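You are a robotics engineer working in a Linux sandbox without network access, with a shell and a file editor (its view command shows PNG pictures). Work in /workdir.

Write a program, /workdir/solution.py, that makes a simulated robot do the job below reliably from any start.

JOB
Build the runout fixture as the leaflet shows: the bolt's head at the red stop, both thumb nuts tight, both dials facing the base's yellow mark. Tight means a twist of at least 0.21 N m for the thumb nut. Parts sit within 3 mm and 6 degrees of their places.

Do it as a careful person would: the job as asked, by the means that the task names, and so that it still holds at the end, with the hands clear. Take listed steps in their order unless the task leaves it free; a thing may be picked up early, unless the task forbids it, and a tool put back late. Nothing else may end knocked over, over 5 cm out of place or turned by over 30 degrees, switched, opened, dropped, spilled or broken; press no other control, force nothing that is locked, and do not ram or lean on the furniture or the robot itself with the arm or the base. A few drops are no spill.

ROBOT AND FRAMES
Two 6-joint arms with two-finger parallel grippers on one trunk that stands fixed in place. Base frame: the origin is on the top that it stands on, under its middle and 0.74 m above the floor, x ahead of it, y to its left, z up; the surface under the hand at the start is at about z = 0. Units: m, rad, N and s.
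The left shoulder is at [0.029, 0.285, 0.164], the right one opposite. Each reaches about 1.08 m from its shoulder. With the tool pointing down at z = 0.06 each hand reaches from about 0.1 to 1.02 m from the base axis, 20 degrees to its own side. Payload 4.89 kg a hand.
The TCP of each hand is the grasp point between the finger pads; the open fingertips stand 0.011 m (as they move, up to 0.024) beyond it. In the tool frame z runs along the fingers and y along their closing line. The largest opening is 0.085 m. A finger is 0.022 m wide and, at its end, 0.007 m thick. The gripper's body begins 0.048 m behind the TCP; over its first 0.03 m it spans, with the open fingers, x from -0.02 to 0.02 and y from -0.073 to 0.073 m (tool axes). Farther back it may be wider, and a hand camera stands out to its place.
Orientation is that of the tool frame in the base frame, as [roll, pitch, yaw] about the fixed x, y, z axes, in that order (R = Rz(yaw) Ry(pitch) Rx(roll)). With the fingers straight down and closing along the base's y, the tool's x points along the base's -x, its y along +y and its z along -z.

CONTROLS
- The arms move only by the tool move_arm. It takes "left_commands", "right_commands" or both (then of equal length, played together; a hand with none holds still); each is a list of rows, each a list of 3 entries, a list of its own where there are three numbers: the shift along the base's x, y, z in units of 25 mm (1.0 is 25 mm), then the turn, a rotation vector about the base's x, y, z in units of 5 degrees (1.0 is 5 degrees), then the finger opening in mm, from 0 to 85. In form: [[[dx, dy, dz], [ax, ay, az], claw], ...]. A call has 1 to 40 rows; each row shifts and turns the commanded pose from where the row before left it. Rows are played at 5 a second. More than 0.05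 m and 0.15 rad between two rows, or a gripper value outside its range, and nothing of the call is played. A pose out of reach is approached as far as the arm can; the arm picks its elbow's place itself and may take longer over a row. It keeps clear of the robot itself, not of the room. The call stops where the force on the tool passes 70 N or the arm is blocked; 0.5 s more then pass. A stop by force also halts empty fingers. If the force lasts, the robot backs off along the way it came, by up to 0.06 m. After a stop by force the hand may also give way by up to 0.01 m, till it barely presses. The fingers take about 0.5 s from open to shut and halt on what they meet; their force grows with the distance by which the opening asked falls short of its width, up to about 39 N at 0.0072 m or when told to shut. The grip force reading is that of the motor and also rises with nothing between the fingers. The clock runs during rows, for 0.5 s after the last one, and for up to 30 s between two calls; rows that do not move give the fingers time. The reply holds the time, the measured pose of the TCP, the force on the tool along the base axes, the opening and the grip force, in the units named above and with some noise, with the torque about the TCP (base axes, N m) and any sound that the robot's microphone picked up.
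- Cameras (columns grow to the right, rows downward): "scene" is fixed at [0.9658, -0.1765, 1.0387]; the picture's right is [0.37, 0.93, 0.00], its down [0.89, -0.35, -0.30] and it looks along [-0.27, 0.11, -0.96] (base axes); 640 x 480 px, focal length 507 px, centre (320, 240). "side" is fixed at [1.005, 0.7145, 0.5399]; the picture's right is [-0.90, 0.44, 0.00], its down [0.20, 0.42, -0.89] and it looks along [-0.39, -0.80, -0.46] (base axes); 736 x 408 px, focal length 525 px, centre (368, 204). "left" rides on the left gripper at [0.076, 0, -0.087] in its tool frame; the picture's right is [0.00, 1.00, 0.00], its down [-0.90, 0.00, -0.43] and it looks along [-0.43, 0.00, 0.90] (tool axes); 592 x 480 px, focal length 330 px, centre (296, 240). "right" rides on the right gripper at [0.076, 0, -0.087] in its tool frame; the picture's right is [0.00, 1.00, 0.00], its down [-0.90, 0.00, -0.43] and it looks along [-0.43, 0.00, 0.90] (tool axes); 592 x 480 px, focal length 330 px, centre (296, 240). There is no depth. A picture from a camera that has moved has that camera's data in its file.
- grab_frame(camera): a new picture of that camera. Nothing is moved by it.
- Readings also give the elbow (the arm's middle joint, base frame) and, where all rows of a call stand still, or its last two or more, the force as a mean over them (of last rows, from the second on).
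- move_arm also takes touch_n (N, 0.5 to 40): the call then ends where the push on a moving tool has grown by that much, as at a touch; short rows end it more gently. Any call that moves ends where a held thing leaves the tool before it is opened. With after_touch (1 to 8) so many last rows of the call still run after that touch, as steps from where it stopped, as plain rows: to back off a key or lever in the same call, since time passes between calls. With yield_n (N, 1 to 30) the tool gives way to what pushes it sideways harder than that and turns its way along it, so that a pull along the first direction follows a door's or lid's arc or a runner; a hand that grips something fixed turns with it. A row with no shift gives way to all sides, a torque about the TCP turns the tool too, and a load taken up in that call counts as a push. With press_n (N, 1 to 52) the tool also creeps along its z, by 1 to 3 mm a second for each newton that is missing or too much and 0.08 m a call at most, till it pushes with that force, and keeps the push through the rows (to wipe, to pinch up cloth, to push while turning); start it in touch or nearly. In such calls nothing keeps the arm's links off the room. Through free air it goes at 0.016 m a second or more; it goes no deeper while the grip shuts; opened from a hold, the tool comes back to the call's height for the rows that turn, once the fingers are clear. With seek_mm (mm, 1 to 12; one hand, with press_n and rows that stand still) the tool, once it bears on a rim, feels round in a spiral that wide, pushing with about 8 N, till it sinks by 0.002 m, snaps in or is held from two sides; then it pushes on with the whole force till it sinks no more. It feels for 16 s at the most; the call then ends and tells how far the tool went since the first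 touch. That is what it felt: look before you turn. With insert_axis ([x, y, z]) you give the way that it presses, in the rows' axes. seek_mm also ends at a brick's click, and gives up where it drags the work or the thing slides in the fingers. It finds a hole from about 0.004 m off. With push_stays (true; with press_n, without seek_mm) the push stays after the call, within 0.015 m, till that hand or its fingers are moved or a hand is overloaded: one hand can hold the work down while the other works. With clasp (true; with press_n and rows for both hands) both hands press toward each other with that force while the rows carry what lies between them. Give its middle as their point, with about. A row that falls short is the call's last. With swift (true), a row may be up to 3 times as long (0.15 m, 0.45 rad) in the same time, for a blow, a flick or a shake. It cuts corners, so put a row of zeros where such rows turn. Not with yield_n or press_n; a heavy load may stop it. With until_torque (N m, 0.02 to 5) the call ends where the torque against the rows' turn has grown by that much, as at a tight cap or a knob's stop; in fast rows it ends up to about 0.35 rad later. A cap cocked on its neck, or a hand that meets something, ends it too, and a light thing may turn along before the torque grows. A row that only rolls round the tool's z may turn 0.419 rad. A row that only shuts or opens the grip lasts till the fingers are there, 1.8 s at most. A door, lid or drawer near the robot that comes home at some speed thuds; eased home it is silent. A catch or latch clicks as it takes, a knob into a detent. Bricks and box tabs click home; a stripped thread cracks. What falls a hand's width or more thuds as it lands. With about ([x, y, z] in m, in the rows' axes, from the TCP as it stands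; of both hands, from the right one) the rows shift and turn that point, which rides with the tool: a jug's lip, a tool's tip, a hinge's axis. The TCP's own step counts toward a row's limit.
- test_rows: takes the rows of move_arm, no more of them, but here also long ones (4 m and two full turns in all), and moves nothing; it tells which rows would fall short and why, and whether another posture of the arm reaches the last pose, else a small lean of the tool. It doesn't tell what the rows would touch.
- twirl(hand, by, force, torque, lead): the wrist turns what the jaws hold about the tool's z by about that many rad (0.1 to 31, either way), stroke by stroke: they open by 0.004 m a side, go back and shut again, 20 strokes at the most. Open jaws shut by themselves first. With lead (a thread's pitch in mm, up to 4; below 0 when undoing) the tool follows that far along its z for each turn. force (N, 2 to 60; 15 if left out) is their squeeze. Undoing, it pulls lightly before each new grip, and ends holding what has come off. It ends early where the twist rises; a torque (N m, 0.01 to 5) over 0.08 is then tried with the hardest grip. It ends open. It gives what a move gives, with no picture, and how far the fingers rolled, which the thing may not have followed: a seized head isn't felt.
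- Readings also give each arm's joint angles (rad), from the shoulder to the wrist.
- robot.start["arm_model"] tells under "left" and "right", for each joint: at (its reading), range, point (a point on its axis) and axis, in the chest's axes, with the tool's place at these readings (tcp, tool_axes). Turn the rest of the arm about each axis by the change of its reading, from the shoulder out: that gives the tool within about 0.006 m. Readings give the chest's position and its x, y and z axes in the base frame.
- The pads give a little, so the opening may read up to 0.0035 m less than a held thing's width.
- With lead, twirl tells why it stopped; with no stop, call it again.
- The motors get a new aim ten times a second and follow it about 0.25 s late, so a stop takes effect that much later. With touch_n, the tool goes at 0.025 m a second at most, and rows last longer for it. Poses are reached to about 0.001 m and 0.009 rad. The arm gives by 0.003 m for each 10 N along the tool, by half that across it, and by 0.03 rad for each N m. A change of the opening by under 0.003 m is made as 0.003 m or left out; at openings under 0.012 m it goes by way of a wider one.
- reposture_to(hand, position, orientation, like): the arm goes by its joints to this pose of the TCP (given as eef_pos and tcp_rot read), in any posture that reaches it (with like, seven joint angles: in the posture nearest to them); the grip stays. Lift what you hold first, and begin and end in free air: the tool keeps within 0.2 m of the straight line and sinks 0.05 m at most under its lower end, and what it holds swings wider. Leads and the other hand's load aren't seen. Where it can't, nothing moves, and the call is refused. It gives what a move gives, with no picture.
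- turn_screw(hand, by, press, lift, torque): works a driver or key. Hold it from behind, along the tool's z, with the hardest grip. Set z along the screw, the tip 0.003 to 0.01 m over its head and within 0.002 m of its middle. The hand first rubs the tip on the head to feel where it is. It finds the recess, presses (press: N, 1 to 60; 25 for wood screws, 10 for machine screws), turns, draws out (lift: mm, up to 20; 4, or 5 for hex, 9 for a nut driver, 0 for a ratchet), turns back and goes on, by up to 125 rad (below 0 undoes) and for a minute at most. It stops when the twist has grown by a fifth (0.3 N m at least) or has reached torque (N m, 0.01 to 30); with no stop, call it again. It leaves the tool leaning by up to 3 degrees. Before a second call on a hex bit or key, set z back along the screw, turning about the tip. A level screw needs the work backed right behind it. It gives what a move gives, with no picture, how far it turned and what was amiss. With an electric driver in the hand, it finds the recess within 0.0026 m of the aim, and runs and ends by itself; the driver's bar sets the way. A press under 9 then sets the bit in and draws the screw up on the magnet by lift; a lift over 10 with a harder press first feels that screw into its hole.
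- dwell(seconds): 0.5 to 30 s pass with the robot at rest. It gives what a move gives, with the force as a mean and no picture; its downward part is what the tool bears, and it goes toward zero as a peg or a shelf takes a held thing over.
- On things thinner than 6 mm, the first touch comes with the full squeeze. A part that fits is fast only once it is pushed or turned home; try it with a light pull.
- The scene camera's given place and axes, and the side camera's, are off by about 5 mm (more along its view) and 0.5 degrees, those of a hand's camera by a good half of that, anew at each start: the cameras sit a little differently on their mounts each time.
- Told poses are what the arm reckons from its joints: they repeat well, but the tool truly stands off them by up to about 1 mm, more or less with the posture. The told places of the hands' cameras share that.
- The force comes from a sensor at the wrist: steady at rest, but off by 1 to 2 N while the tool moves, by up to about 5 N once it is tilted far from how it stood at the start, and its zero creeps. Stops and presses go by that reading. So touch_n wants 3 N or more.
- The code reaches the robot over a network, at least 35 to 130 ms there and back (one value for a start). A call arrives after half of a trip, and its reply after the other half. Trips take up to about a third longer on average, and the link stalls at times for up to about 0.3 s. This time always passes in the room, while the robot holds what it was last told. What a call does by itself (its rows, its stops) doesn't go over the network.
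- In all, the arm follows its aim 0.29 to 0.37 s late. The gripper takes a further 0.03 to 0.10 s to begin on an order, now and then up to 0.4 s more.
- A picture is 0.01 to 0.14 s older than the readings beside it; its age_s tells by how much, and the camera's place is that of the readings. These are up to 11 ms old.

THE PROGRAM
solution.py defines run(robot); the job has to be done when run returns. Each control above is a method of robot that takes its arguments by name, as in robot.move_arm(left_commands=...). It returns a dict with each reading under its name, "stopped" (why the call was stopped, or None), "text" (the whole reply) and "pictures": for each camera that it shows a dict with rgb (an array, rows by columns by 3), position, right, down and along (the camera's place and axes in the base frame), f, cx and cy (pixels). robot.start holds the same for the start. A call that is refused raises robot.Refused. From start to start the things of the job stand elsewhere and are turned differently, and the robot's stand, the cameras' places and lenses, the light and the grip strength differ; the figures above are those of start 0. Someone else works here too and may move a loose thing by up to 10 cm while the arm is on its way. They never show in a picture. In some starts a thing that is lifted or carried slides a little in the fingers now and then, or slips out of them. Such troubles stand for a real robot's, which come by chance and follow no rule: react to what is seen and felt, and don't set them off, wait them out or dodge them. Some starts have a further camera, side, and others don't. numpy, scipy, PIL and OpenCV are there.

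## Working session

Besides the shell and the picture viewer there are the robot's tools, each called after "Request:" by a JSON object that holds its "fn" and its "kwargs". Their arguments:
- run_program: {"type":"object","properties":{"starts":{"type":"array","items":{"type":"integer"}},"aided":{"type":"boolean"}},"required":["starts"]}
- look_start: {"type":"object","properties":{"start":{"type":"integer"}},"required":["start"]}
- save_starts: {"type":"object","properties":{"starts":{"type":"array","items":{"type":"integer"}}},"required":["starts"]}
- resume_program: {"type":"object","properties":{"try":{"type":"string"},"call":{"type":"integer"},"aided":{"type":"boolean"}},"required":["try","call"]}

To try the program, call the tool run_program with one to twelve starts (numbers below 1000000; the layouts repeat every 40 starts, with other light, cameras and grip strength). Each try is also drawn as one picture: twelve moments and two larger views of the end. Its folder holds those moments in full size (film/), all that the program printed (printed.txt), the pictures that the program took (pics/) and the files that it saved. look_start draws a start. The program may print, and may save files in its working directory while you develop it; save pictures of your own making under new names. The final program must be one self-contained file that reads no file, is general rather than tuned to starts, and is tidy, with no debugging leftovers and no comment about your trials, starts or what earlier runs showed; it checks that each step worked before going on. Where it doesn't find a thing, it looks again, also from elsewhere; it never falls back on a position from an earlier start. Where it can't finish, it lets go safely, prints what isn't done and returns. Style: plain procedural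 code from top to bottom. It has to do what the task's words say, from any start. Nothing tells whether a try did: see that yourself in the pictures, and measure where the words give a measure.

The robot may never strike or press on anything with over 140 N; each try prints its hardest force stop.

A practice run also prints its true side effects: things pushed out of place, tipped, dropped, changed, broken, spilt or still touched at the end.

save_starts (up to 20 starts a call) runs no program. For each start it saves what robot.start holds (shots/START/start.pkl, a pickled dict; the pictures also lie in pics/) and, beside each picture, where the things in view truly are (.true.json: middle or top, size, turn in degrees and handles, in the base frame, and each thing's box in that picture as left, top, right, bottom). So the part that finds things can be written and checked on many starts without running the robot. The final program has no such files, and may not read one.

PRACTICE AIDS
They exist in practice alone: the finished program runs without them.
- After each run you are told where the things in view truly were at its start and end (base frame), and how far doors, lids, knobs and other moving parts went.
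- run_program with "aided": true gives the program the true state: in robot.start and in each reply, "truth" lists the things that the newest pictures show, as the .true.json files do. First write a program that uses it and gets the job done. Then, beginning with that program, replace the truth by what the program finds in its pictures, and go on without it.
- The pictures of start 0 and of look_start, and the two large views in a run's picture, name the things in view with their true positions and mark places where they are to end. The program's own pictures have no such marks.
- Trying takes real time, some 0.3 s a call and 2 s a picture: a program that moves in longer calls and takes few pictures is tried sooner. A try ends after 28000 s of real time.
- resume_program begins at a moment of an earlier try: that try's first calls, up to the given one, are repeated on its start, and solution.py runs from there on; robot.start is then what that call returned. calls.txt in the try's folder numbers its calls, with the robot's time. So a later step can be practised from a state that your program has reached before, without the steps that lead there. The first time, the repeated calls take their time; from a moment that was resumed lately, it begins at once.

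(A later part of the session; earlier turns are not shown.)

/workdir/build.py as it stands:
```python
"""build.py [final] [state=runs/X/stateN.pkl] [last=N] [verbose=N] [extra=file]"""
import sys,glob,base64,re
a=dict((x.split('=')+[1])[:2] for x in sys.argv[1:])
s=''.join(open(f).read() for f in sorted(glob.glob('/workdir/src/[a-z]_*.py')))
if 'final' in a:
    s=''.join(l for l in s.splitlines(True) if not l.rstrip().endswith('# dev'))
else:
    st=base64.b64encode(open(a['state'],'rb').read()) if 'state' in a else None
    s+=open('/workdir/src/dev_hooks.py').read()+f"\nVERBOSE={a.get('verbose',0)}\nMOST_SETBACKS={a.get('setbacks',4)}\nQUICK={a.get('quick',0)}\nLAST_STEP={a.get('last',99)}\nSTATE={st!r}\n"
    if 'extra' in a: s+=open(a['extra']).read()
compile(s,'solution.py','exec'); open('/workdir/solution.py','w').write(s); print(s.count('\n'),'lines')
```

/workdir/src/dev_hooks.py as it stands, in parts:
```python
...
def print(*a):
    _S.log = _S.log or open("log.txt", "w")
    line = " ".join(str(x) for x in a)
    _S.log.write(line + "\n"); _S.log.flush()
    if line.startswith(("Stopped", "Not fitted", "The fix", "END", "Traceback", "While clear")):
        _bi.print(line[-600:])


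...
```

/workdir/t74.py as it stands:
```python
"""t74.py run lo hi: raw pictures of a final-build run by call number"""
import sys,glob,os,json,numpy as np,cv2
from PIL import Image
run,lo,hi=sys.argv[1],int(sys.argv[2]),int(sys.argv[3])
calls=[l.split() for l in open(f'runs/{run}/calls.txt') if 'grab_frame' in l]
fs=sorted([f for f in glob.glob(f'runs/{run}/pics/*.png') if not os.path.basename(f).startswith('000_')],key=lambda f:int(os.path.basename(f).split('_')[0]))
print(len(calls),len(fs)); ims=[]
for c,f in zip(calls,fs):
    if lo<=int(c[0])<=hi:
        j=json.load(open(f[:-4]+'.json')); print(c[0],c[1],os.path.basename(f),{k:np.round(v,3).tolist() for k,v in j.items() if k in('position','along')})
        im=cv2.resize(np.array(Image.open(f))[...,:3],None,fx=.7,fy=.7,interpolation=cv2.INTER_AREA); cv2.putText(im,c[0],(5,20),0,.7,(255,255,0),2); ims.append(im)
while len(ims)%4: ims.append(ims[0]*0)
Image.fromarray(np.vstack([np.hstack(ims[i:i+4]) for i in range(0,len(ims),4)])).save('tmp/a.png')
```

View /workdir/tmp/end1.png

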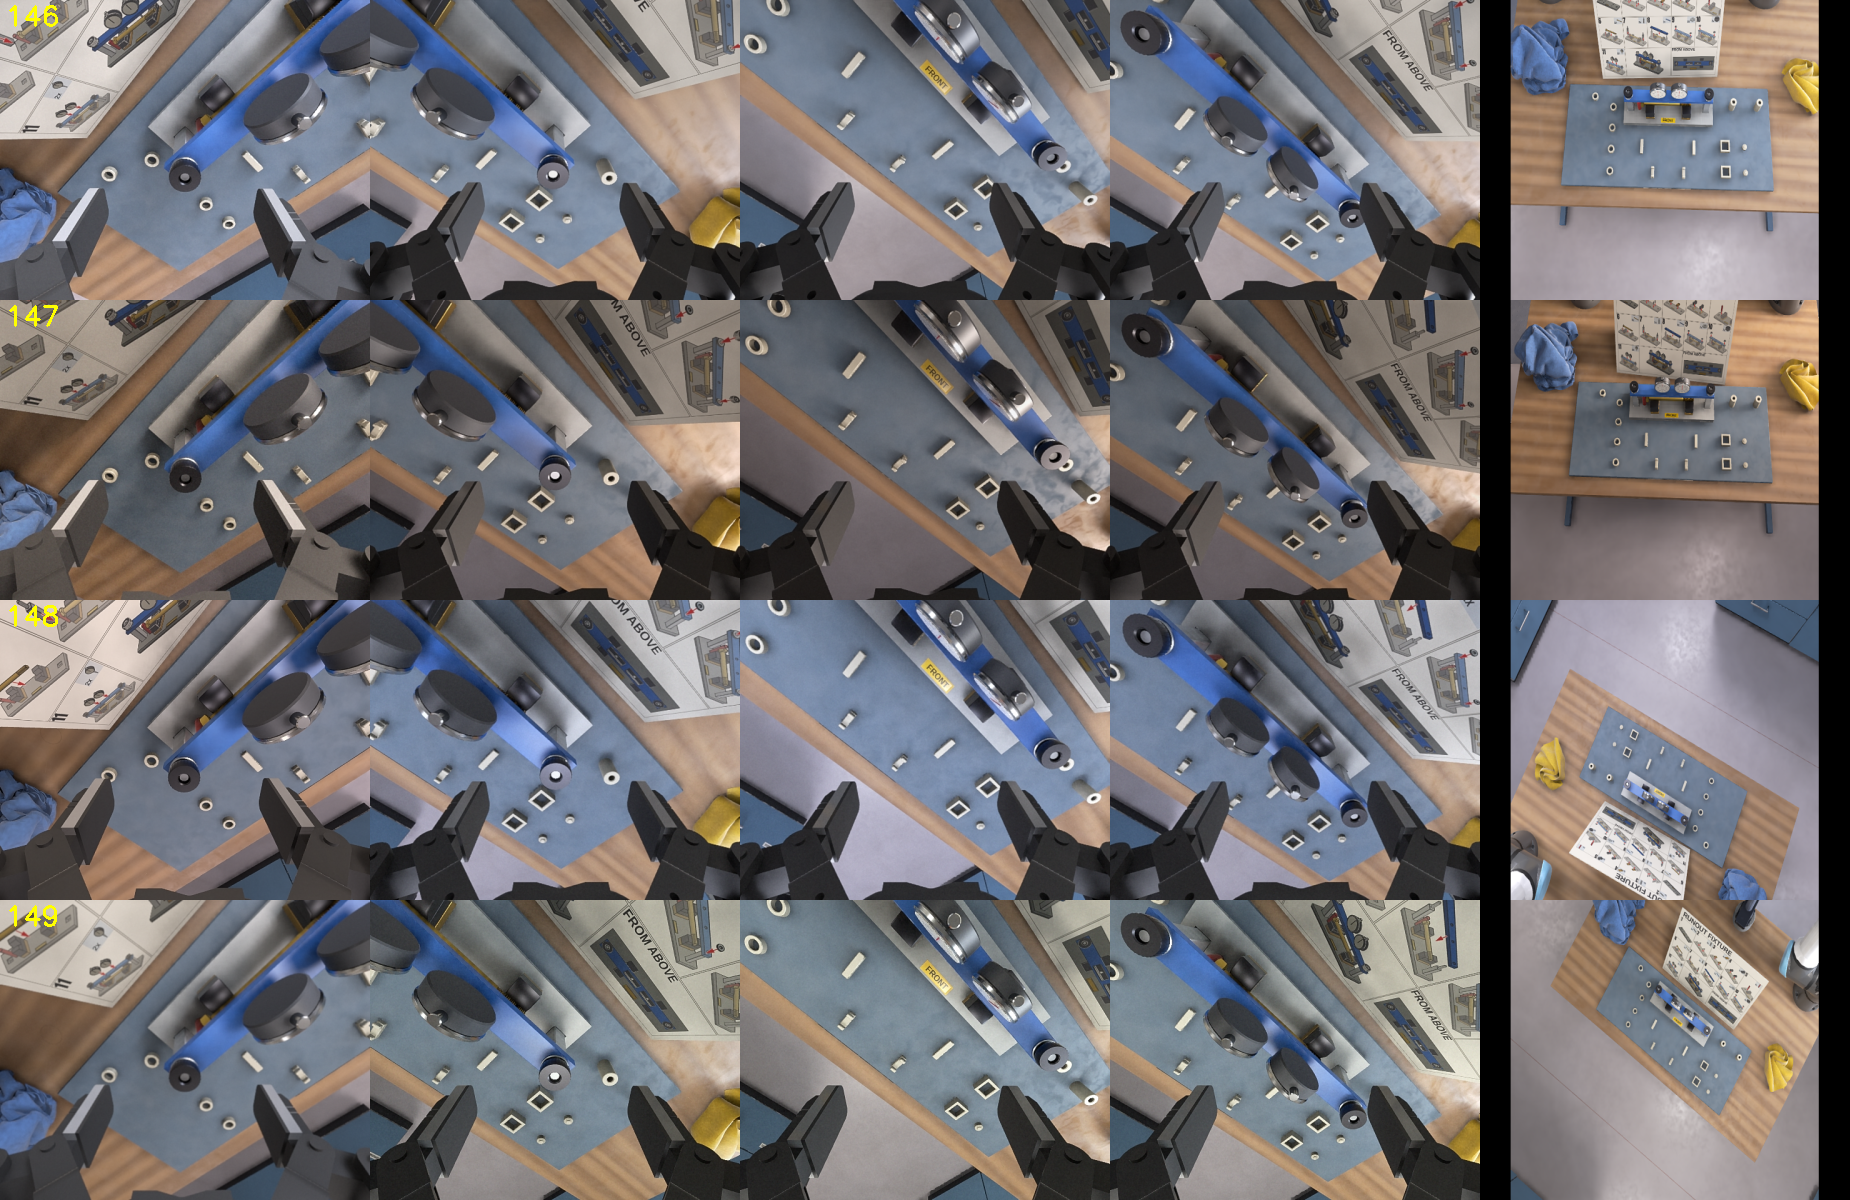

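View /workdir/tmp/end2.png

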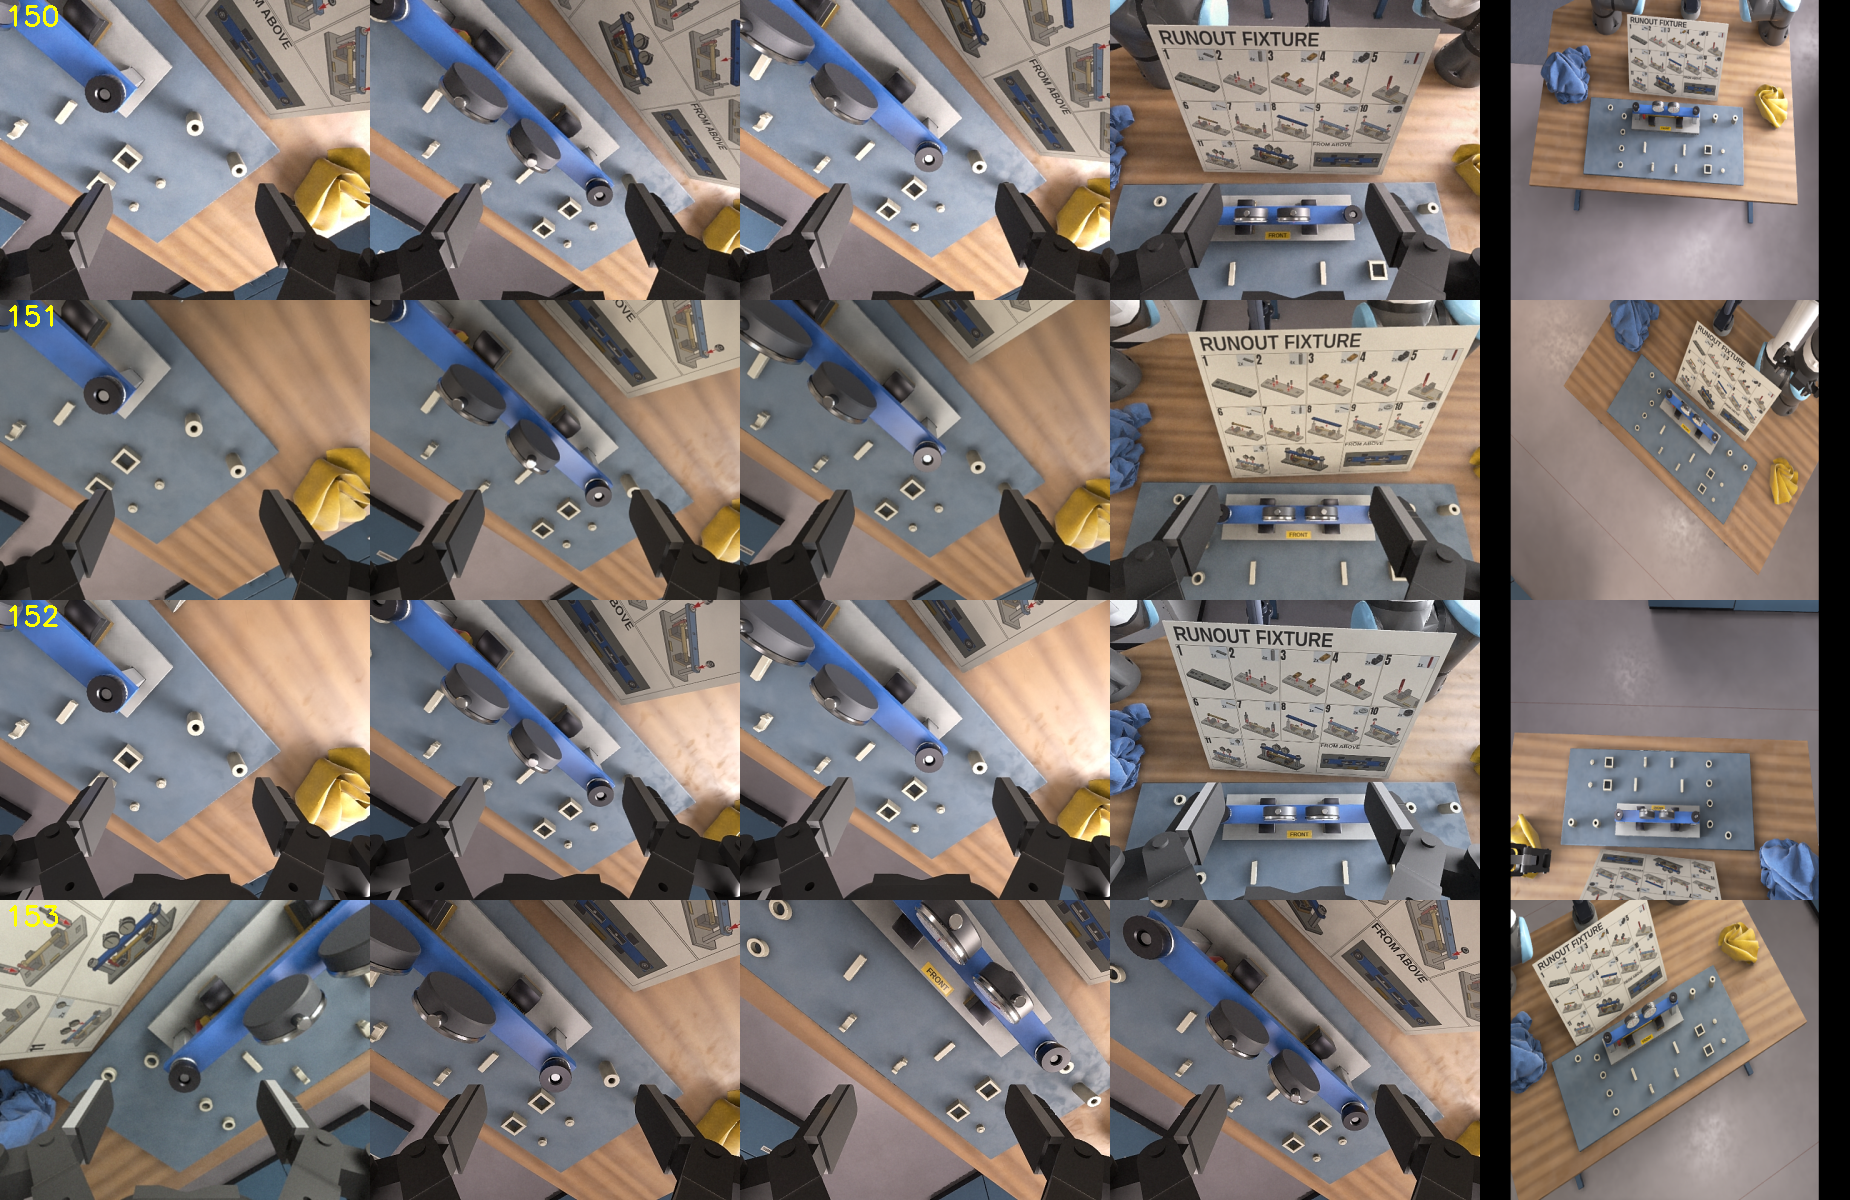

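```bash
cd /workdir; sed -n 78,130p runs/043_start148/calls.txt | tr '\n' ';'; echo; python t74.py 043_start148 79 128 | cut -c1-130; cat src/g_move.py
```

```text
78 102.9 s grab_frame;79 136.6 s move_arm;80 136.7 s grab_frame;81 139.0 s move_arm;82 139.0 s grab_frame;83 140.9 s move_arm;84 140.9 s grab_frame;85 151.9 s move_arm;86 151.9 s grab_frame;87 153.9 s move_arm;88 155.8 s move_arm;89 155.9 s grab_frame;90 157.5 s move_arm;91 162.5 s move_arm;92 162.6 s grab_frame;93 164.9 s move_arm;94 165.0 s grab_frame;95 169.7 s move_arm;96 170.6 s move_arm;97 171.8 s move_arm;98 173.8 s move_arm;99 173.9 s grab_frame;100 180.8 s move_arm;101 180.8 s grab_frame;102 182.8 s move_arm;103 182.8 s grab_frame;104 184.8 s move_arm;105 184.9 s grab_frame;106 192.9 s move_arm;107 193.8 s move_arm;108 209.2 s move_arm;109 209.3 s grab_frame;110 211.4 s move_arm;111 211.5 s grab_frame;112 213.2 s move_arm;113 213.2 s grab_frame;114 225.7 s move_arm;115 225.7 s grab_frame;116 227.7 s move_arm;117 228.7 s move_arm;118 228.8 s grab_frame;119 230.4 s move_arm;120 233.6 s move_arm;121 233.7 s grab_frame;122 236.1 s move_arm;123 236.2 s grab_frame;124 239.0 s move_arm;125 240.3 s move_arm;126 241.9 s move_arm;127 241.9 s grab_frame;128 246.6 s move_arm;129 249.6 s move_arm;130 249.7 s grab_frame;
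274 274
80 136.7 097_left.png {'position': [0.491, 0.202, 0.247], 'along': [0.427, -0.043, -0.903]}
82 139.0 099_left.png {'position': [0.505, 0.331, 0.192], 'along': [0.427, -0.042, -0.903]}
84 140.9 101_left.png {'position': [0.425, 0.275, 0.183], 'along': [0.428, -0.045, -0.902]}
86 151.9 104_left.png {'position': [0.558, 0.258, 0.175], 'along': [-0.452, 0.057, -0.89]}
89 155.9 107_left.png {'position': [0.558, 0.259, 0.147], 'along': [-0.453, 0.057, -0.89]}
92 162.6 111_left.png {'position': [0.352, 0.246, 0.172], 'along': [0.715, -0.546, -0.436]}
94 165.0 113_left.png {'position': [0.354, 0.246, 0.175], 'along': [0.715, -0.532, -0.453]}
99 173.9 119_left.png {'position': [0.359, 0.257, 0.169], 'along': [0.715, -0.532, -0.453]}
101 180.8 121_left.png {'position': [0.416, 0.298, 0.184], 'along': [-0.299, -0.306, -0.904]}
103 182.8 124_left.png {'position': [0.323, 0.388, 0.184], 'along': [-0.301, -0.309, -0.902]}
105 184.9 126_left.png {'position': [0.421, 0.396, 0.177], 'along': [-0.301, -0.309, -0.902]}
109 209.3 132_left.png {'position': [0.324, 0.388, 0.184], 'along': [-0.303, -0.301, -0.904]}
111 211.5 134_left.png {'position': [0.416, 0.295, 0.183], 'along': [-0.303, -0.3, -0.904]}
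113 213.2 136_left.png {'position': [0.423, 0.394, 0.177], 'along': [-0.307, -0.3, -0.903]}
115 225.7 139_left.png {'position': [0.403, 0.374, 0.14], 'along': [-0.307, -0.299, -0.904]}
118 228.8 142_left.png {'position': [0.403, 0.375, 0.113], 'along': [-0.305, -0.299, -0.904]}
121 233.7 145_left.png {'position': [0.568, 0.335, 0.146], 'along': [-0.22, -0.373, -0.901]}
123 236.2 147_left.png {'position': [0.568, 0.334, 0.147], 'along': [-0.216, -0.368, -0.904]}
127 241.9 152_left.png {'position': [0.568, 0.333, 0.15], 'along': [-0.219, -0.361, -0.906]}
# ---------------------------------------------------------------- moving and looking

DOWN = spin(Y, 180)
GIVE = 0.42 * MM  # how far a pressing hand stays behind its commanded pose, for each newton
KNOCKS = ("passed its limit", "was blocked")  # stops after which things, the mat too, may have moved


def read(arm, reply):
    arm.told = frame(reply[arm.name + "_eef_pos"], Rotation.from_euler("xyz", reply[arm.name + "_tcp_rot"]).as_rotvec())
    arm.pose = inverse(arm.bench) @ arm.told
    arm.angles = np.array(reply[arm.name + "_joint angles"])
    arm.width = reply[arm.name + "_gripper_width"] / MM
    arm.force = np.array(reply[arm.name + "_wrist_force"])
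    arm.torque, arm.squeeze = np.array(reply[arm.name + "_ft_torque"]), reply[arm.name + "_grasp_force"]  # dev


def camera_pose(picture):
    return frame(picture["position"],
                 Rotation.from_matrix(np.c_[picture["right"], picture["down"], picture["along"]]).as_rotvec())


def make_arm(start, name, side):
    """bench: the bench frame as this arm reckons it. aim: its commanded pose. mount: its camera in the tool frame."""
    model = start["arm_model"][name]
    chest = frame(start["chest position"], Rotation.from_matrix(np.transpose(start["chest axes"])).as_rotvec())
    arm = Record(name=name, side=side, bench=EYE, chest=chest, opening=85, load=None, grip=None, parked=False,
                 zero=np.array(model["at"]), ranges=np.array(model["range"]),
                 points=np.array(model["point"]), axes=np.array(model["axis"]),
                 tool=frame(model["tcp"], Rotation.from_matrix(np.transpose(model["tool_axes"])).as_rotvec()))
    read(arm, start)
    arm.aim = arm.told
    arm.mount = arm.told_mount = inverse(arm.told) @ camera_pose(start["pictures"][name])
    return arm


def move(job, arm, poses, opening=None, stride=40, rest=0, **options):
    """Leads the tool through the poses in rows of at most `stride` mm. Returns why it stopped early, or None."""
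    arm.opening = arm.opening if opening is None else opening
    arm.parked = False
    rows = []
    for pose in poses:
        by, turn = gap(arm.aim, arm.bench @ pose)
        count = int(max(norm(by) / (stride * MM), norm(turn) / 0.14)) + 1
        rows += [[(by / count / 0.025).tolist(), (np.degrees(turn) / count / 5).tolist(), float(arm.opening)]] * count
        arm.aim = arm.bench @ pose
    rows += [[[0, 0, 0], [0, 0, 0], float(arm.opening)]] * rest
    for first in range(0, len(rows), 40):
        reply = job.robot.move_arm(**{arm.name + "_commands": rows[first:first + 40]}, **options)
        read(arm, reply)
        if reply["stopped"]:
            break
    trace(job, arm, reply, rows, options)  # dev
    if any(knock in (reply["stopped"] or "") for knock in KNOCKS):
        job.surveyed, job.disturbed = False, True
    by, turn = gap(arm.aim, arm.told)
    adrift = reply["stopped"] or "press_n" in options or norm(by) > 4 * MM or norm(turn) > 0.03
    arm.aim = arm.told if adrift else moved(arm.aim, 0.2 * by, 0.2 * turn)
    if "press_n" in options and not reply["stopped"]:
        arm.aim = moved(arm.aim, -GIVE * max(0, arm.force[2]) * Z)
    if arm.load and arm.width < 3:
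        part, arm.load = arm.load, None
        part.pose = arm.pose @ inverse(arm.grip)
        raise forget(job, part, "slipped out of the fingers")
    if arm.load and abs(arm.width - arm.grip_width) > 4:
        arm.grip_width = arm.width
        raise Trouble(f"the {arm.load.name} has turned in the fingers")
    return reply["stopped"]


def aimed(arm):
    return inverse(arm.bench) @ arm.aim


def carried_points(arm):
    """The hand's outline, with what it holds, in the tool frame."""
    if arm.load is None:
        return hand_points(round(arm.opening), round(arm.opening))
    return np.vstack([hand_points(round(arm.width), round(arm.width)), apply(inverse(arm.grip), arm.load.model.skin[::3])])


def route(arm, room, target, points):
    """Poses that lead up, across and down to the target, just high enough for the hand and the arm to clear
    everything, and if need be in a bow round the shoulder; none if there is no such way."""
    end, start = solve(arm, target), aimed(arm)
    if end is None:
        return []
    by = target[:3, 3] - start[:3, 3]
    needed = min(0, *(arm_clearance(arm, room, angles) for angles in (arm.angles, end))) - 2 * MM
    for bow in 0, 0.06, 0.14:
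        count = int(max((norm(by[:2]) + 2 * bow) / 0.04, abs(end - arm.angles).max() / 0.13)) + 1
        shares = np.arange(count + 1) / count
        path = [joint_frames(arm, arm.angles + share * (end - arm.angles))[-1] @ arm.tool for share in shares[1:-1]]
        path = [moved(pose, start[:3, 3] + share * by + bow * np.sin(np.pi * share) * X - pose[:3, 3])
                for pose, share in zip([start, *path, target], shares)]
        safe = max(pose[2, 3] - headroom(room, apply(pose, points), 12) for pose in path) + (30 if arm.load else 15) * MM
        for height in safe + np.arange(0, 0.3, 0.04):
            heights = np.interp(shares, (0, 1), (max(height, start[2, 3]), max(height, target[2, 3])))
            across = [moved(pose, (z - pose[2, 3]) * Z) for pose, z in zip(path, heights)]
            postures = (solve(arm, pose) for pose in across[1:-1:2])
            if all(angles is None or arm_clearance(arm, room, angles) > needed for angles in postures):
                up = [across[0], across[0]] if height > start[2, 3] else []
                down = [across[-1], target] if height > target[2, 3] else []
                return up + across[1:] + down
    return []


def go(job, arm, target, opening=None, rest=0):
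    points = carried_points(arm)
    if opening is not None:
        points = np.vstack([points, hand_points(opening, opening)])
    poses = route(arm, room_map(job), target, points)
    stopped = move(job, arm, poses, opening, stride=45, rest=rest) if poses else "there is no free way"
    if stopped or norm(gap(arm.pose, target)[0]) > 5 * MM:
        job.shunned.append((arm.name, target))
        raise Trouble(f"the {arm.name} arm did not get there ({stopped or 'it fell short'})")


def park(job, arm):
    go(job, arm, inverse(arm.bench) @ frame([0.3, 0.31 * arm.side, 0.62]) @ DOWN)
    arm.parked = True


def park_both(job):
    for arm in sorted(job.arms, key=lambda arm: arm.parked):
        park(job, arm)


def travel(job, arm, target, opening=None, rest=0):
    """Takes the hand to a pose, once the other arm is out of the way."""
    for other in job.arms:
        if other is not arm and not other.parked:
            park(job, other)
    go(job, arm, target, opening, rest)


def take_view(job, arm):
    picture = job.robot.grab_frame(camera=arm.name)["pictures"][arm.name]
    told = camera_pose(picture) @ inverse(arm.told_mount)
    told[:3, 3] = arm.told[:3, 3]
    corners = [apply(inverse(arm.mount), solid.corners) for solid in fingers(round(arm.width) + 2, round(arm.width))]
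    view = make_view(picture, inverse(arm.bench) @ told @ arm.mount,
                     [c[:, :2] / np.maximum(c[:, 2:], 0.01) for c in corners])
    view.open[-50:] = 0
    view.told = told
    keep_view(job, arm, view)  # dev
    return view


def heading(pose):
    """The tool's turn about the vertical in degrees; at zero the hand camera is on the robot's side of it."""
    return np.degrees(np.arctan2(-pose[0, 1], pose[1, 1]))


def look_from(job, arm, eye, yaw, pitch=0):
    """A view with the camera at that place, or as near to it as the hand and the arm find room; None if they don't."""
    room, points = room_map(job), hand_points(85, 0)
    pose = spin(Z, yaw) @ spin(Y, pitch) @ DOWN
    pose[:3, 3] = eye - pose[:3, :3] @ arm.mount[:3, 3]
    for _ in range(8):
        pose = moved(pose, max(0, 15 * MM - headroom(room, apply(pose, points), 12)) * Z)
        angles = solve(arm, pose)
        if angles is not None and arm_clearance(arm, room, angles) > 3 * MM and not failures(room, arm, pose):
            travel(job, arm, pose, 85, rest=1)
            return take_view(job, arm)
        pose = moved(pose, 0.025 * unit(np.array([0, 0.1 * arm.side, pose[2, 3]]) - pose[:3, 3]))
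    return None


def look_at_base(job, arm, looks):
    views = []
    for yaw, pitch, distance in looks:
        ray = (spin(Z, yaw * arm.side) @ spin(Y, pitch - 15))[:3, 2]
        views.append(look_from(job, arm, BASE_TOP * MM * Z + distance * ray, yaw * arm.side, pitch))
    return [view for view in views if view]


def calibrate_arm(job, arm, views):
    tools = [inverse(arm.bench) @ view.told for view in views]
    mount, base, score = calibrate(views, tools, arm.mount, [t for t in job.things if t.state == "set"])
    print("calibrated", arm.name, (arm.bench @ base)[:3, 3] * 1000, gap(EYE, arm.bench @ base)[1] * 1000, np.concatenate(gap(arm.told_mount, mount)) * 1000, score)  # dev
    if score < 0.45:
        raise Trouble("the base is not seen clearly")
    arm.mount, arm.bench, arm.pose = mount, arm.bench @ base, inverse(base) @ arm.pose
    for view in views:
        view.pose = inverse(arm.bench) @ view.told @ arm.mount


def sweep(job, arm, aside=0):
    """Views of this arm's half of the table: outward along the back, then inward along the front."""
    looks = ([(-0.02, y, -90) for y in steps(0.13, 0.49, 0.1)] + [(-0.08, 0.42, -30), (0.08, 0.38, 30)]
             + [(0.16, y, 90) for y in steps(0.01, 0.37, 0.1)[::-1]])
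    views = [look_from(job, arm, np.array([x + aside, (y + aside) * arm.side, 0.3]), yaw * arm.side) for x, y, yaw in looks]
    return [view for view in views if view]


def locate_base(job, arm):
    """Finds the base, which fixes the bench frame and the places of the holders, and returns the view that shows it."""
    for x, y in (0.45, 0), (0.42, -0.1), (0.42, 0.1), (0.52, 0):
        view = look_from(job, arm, apply(inverse(arm.bench), np.array([x, y, 0.47])), 0, 10)
        if view is None:
            continue
        view.pose = arm.bench @ view.pose
        base, score = find_base(view)
        print("base", base[:3, 3] * 1000, gap(EYE, base)[1] * 1000, score)  # dev
        if score > 0.35:
            job.things = job.things or [thing("holder", model, pose, "fixed") for model, pose in HOLDERS]
            for other in [t for t in job.things if t.name in ("leaflet", "cloth")]:
                other.pose = inverse(base) @ arm.bench @ other.pose
            for each in job.arms:
                each.bench, each.pose = base, inverse(base) @ each.told
            return view
    raise Stuck("the base was not found")


def locate_leaflet(job, arm):
    """Finds the leaflet's stand, and returns the view that shows it."""
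    for x, y, pitch in (0.02, 0.01, 46), (0, 0.05, 44), (0.04, 0.04, 50):
        view = look_from(job, arm, np.array([x, y * arm.side, 0.48]), 0, pitch)
        pose, score = find_leaflet(view) if view else (None, 0)
        if view: note("located", "leaflet", pose, job.leaflet.pose if job.leaflet else EYE, score)  # dev
        if score > 0.25:
            if job.leaflet is None:
                job.leaflet = thing("leaflet", LEAFLET, pose, "fixed")
                job.things.append(job.leaflet)
            job.leaflet.pose = pose
            return view
    raise Trouble("the leaflet is not seen")


def survey(job):
    """Finds the base and the leaflet, calibrates both hand cameras on the base, and finds all that is not yet fitted."""
    first = job.arms[0]
    views, cloths = [locate_base(job, first), locate_leaflet(job, first)], []
    for arm in job.arms:
        own = look_at_base(job, arm, [(0, 0, 0.2), (0, 28, 0.22), (-60, 10, 0.21), (-100, -20, 0.24)])
        side = sweep(job, arm)
        own += side + look_at_base(job, arm, [(100, -20, 0.24), (60, 10, 0.21)])
        calibrate_arm(job, arm, own + (views if arm is first else []))
        views += own
        cloths.append(thing("cloth", find_cloth(side, arm.side), EYE, "fixed"))
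    job.leaflet.pose = find_leaflet(views.pop(1))[0]
    if job.leaflet_home is None:
        job.leaflet_home = first.bench @ job.leaflet.pose
    job.things = [t for t in job.things if t.state != "loose" and t.name != "cloth"] + cloths
    identify(job, views)
    job.surveyed = True
```

View /workdir/tmp/a.png

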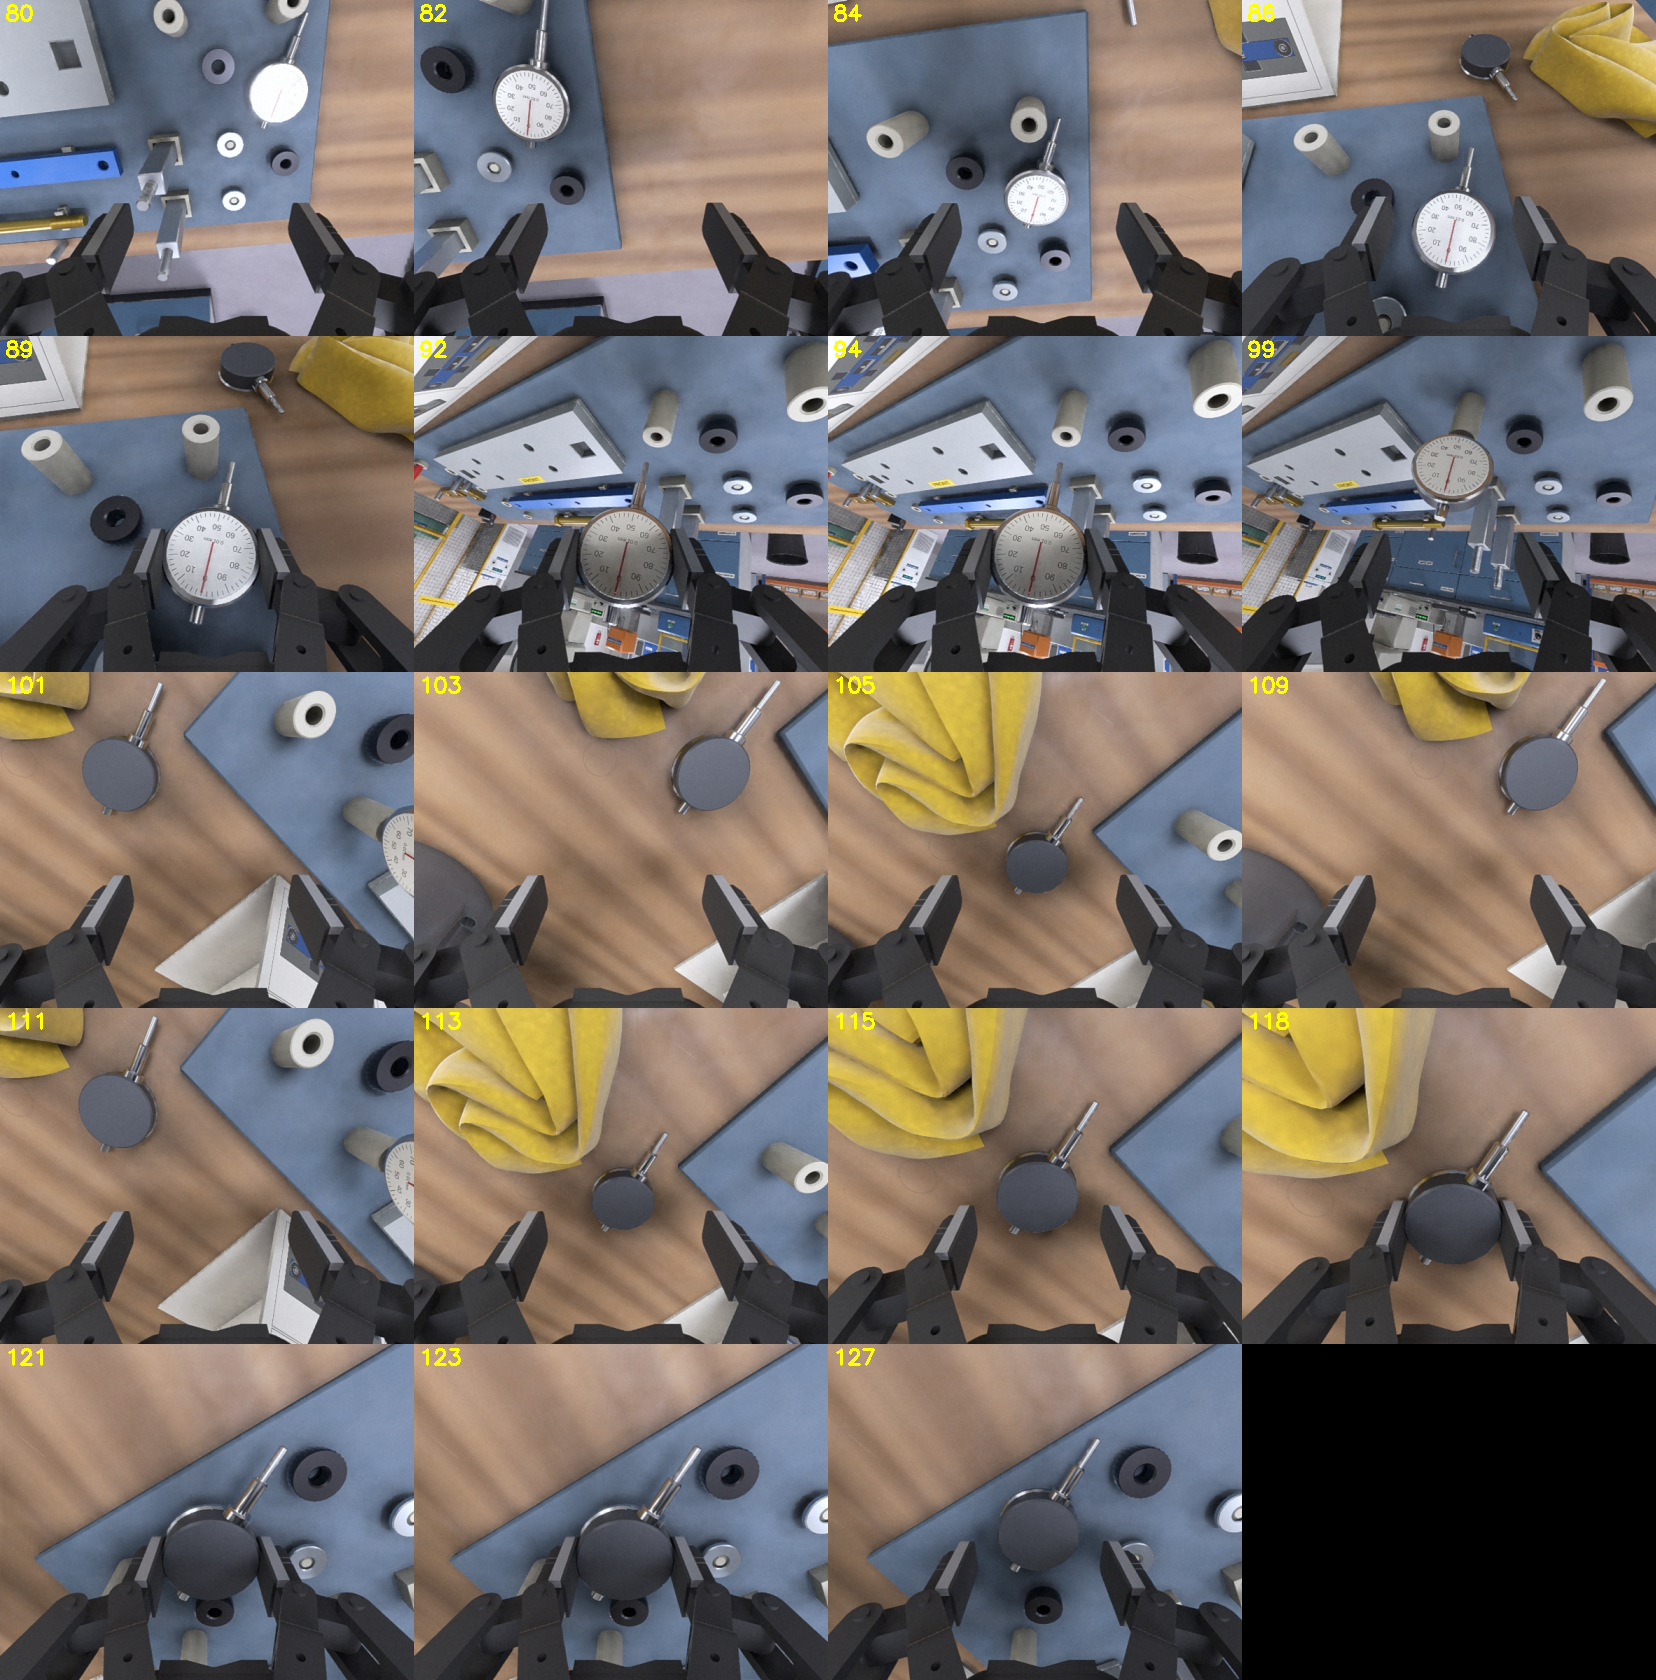

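```bash
cd /workdir; cat probe.py; cat > solution.py <<'E'
def run(robot):
    print("\n".join(l for l in robot.start["text"].split("\n") if not l.startswith(("right_", "chest")))[:1500])
E
```

```text
def run(robot):
    print(robot.start["text"][:1500])
    for camera in ("scene", "left", "side"):
        try:
            r = robot.grab_frame(camera=camera)
        except robot.Refused as e:
            print(camera, e); continue
        T = r.get("truth") or []
        for t in (T["things"] if isinstance(T, dict) else T):
            if camera == "scene" and ("dial" in t["name"] or "column" in t["name"] or "stop" in t["name"]): print(t)
```

Request:
{"fn": "resume_program", "kwargs": {"try": "runs/043_start148", "call": 117, "aided": true}}

```text
start 148: the program ran to its end; ended at 229 s after 0 calls; force stops 1, the hardest at 70 N; side effects: runout dial0 is still touched; picture: runs/044_start148/film.png
truly, at the start (base frame, m): dowel pin middle [0.704, -0.026, 0.017], turned 37.0 degrees; dowel pin middle [0.53, -0.455, 0.017], turned 169.0 degrees; dowel pin middle [0.5, -0.228, 0.027], turned -70.0 degrees; dowel pin middle [0.498, -0.273, 0.027], turned 161.0 degrees; riser block middle [0.533, -0.381, 0.016], turned -2.0 degrees; vee block middle [0.365, -0.323, 0.014], turned -133.0 degrees; riser block middle [0.535, -0.312, 0.016], turned 90.0 degrees; vee block middle [0.656, -0.446, 0.014], turned 40.0 degrees; end stop middle [0.44, -0.312, 0.042], turned 90.0 degrees; long test bolt middle [0.651, -0.05, 0.026], turned -180.0 degrees; gauge bridge middle [0.58, -0.05, 0.024], turned 90.0 degrees; square column middle [0.645, 0.147, 0.065], turned 90.0 degrees; thick washer middle [0.645, 0.215, 0.02], turned 90.0 degrees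; square column middle [0.575, 0.147, 0.065], turned 90.0 degrees; thick washer middle [0.575, 0.215, 0.02], turned 90.0 degrees; dial gauge middle [0.364, 0.326, 0.01], turned -75.0 degrees
truly, at the end (base frame, m): dowel pin middle [0.704, -0.026, 0.017], turned 37.0 degrees; dowel pin middle [0.53, -0.455, 0.017], turned 169.0 degrees; dowel pin middle [0.5, -0.228, 0.027], turned -70.0 degrees; dowel pin middle [0.498, -0.273, 0.027], turned 161.0 degrees; riser block middle [0.533, -0.381, 0.016], turned -2.0 degrees; vee block middle [0.365, -0.323, 0.014], turned -133.0 degrees; riser block middle [0.535, -0.312, 0.016], turned 90.0 degrees; vee block middle [0.656, -0.446, 0.014], turned 40.0 degrees; end stop middle [0.44, -0.312, 0.042], turned 90.0 degrees; long test bolt middle [0.651, -0.05, 0.026], turned -180.0 degrees; gauge bridge middle [0.58, -0.05, 0.024], turned 90.0 degrees; square column middle [0.645, 0.147, 0.065], turned 90.0 degrees; thick washer middle [0.645, 0.215, 0.02], turned 90.0 degrees; square column middle [0.575, 0.147, 0.065], turned 90.0 degrees; thick washer middle [0.575, 0.215, 0.02], turned 90.0 degrees; dial gauge middle [0.364, 0.326, 0.01], turned -75.0 degrees
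time: 228.7
left_eef_pos: [0.3483, 0.3216, 0.0252]
left_tcp_rot: [3.139, -0.004, 0.775]
left_wrist_force: [0.6, -1.4, 3.9]
left_mean force: [-1.2, -1.31, 3.3]
left_ft_torque: [0.22, 0.14, 0.02]
left_gripper_width: 0.0521
left_grasp_force: 35.0
left_joint angles: [-0.126, -0.133, 0.0, 2.651, 2.522, 1.573, -2.492]
left_elbow: [0.005, 0.4059, 0.5849]
left joints allow a turn about the tool's z of: [0.524, -5.411]
stops so far: 1, the hardest at 70 N
stopped in row 2 (left hand): the force on the tool passed its limit at 70 N (the readings are from after the stop); the commanded pose is now the measured one
```

```bash
cd /workdir; python build.py final; cmp solution.py final_v4.py && echo same
```

```text
1961 lines
same
```

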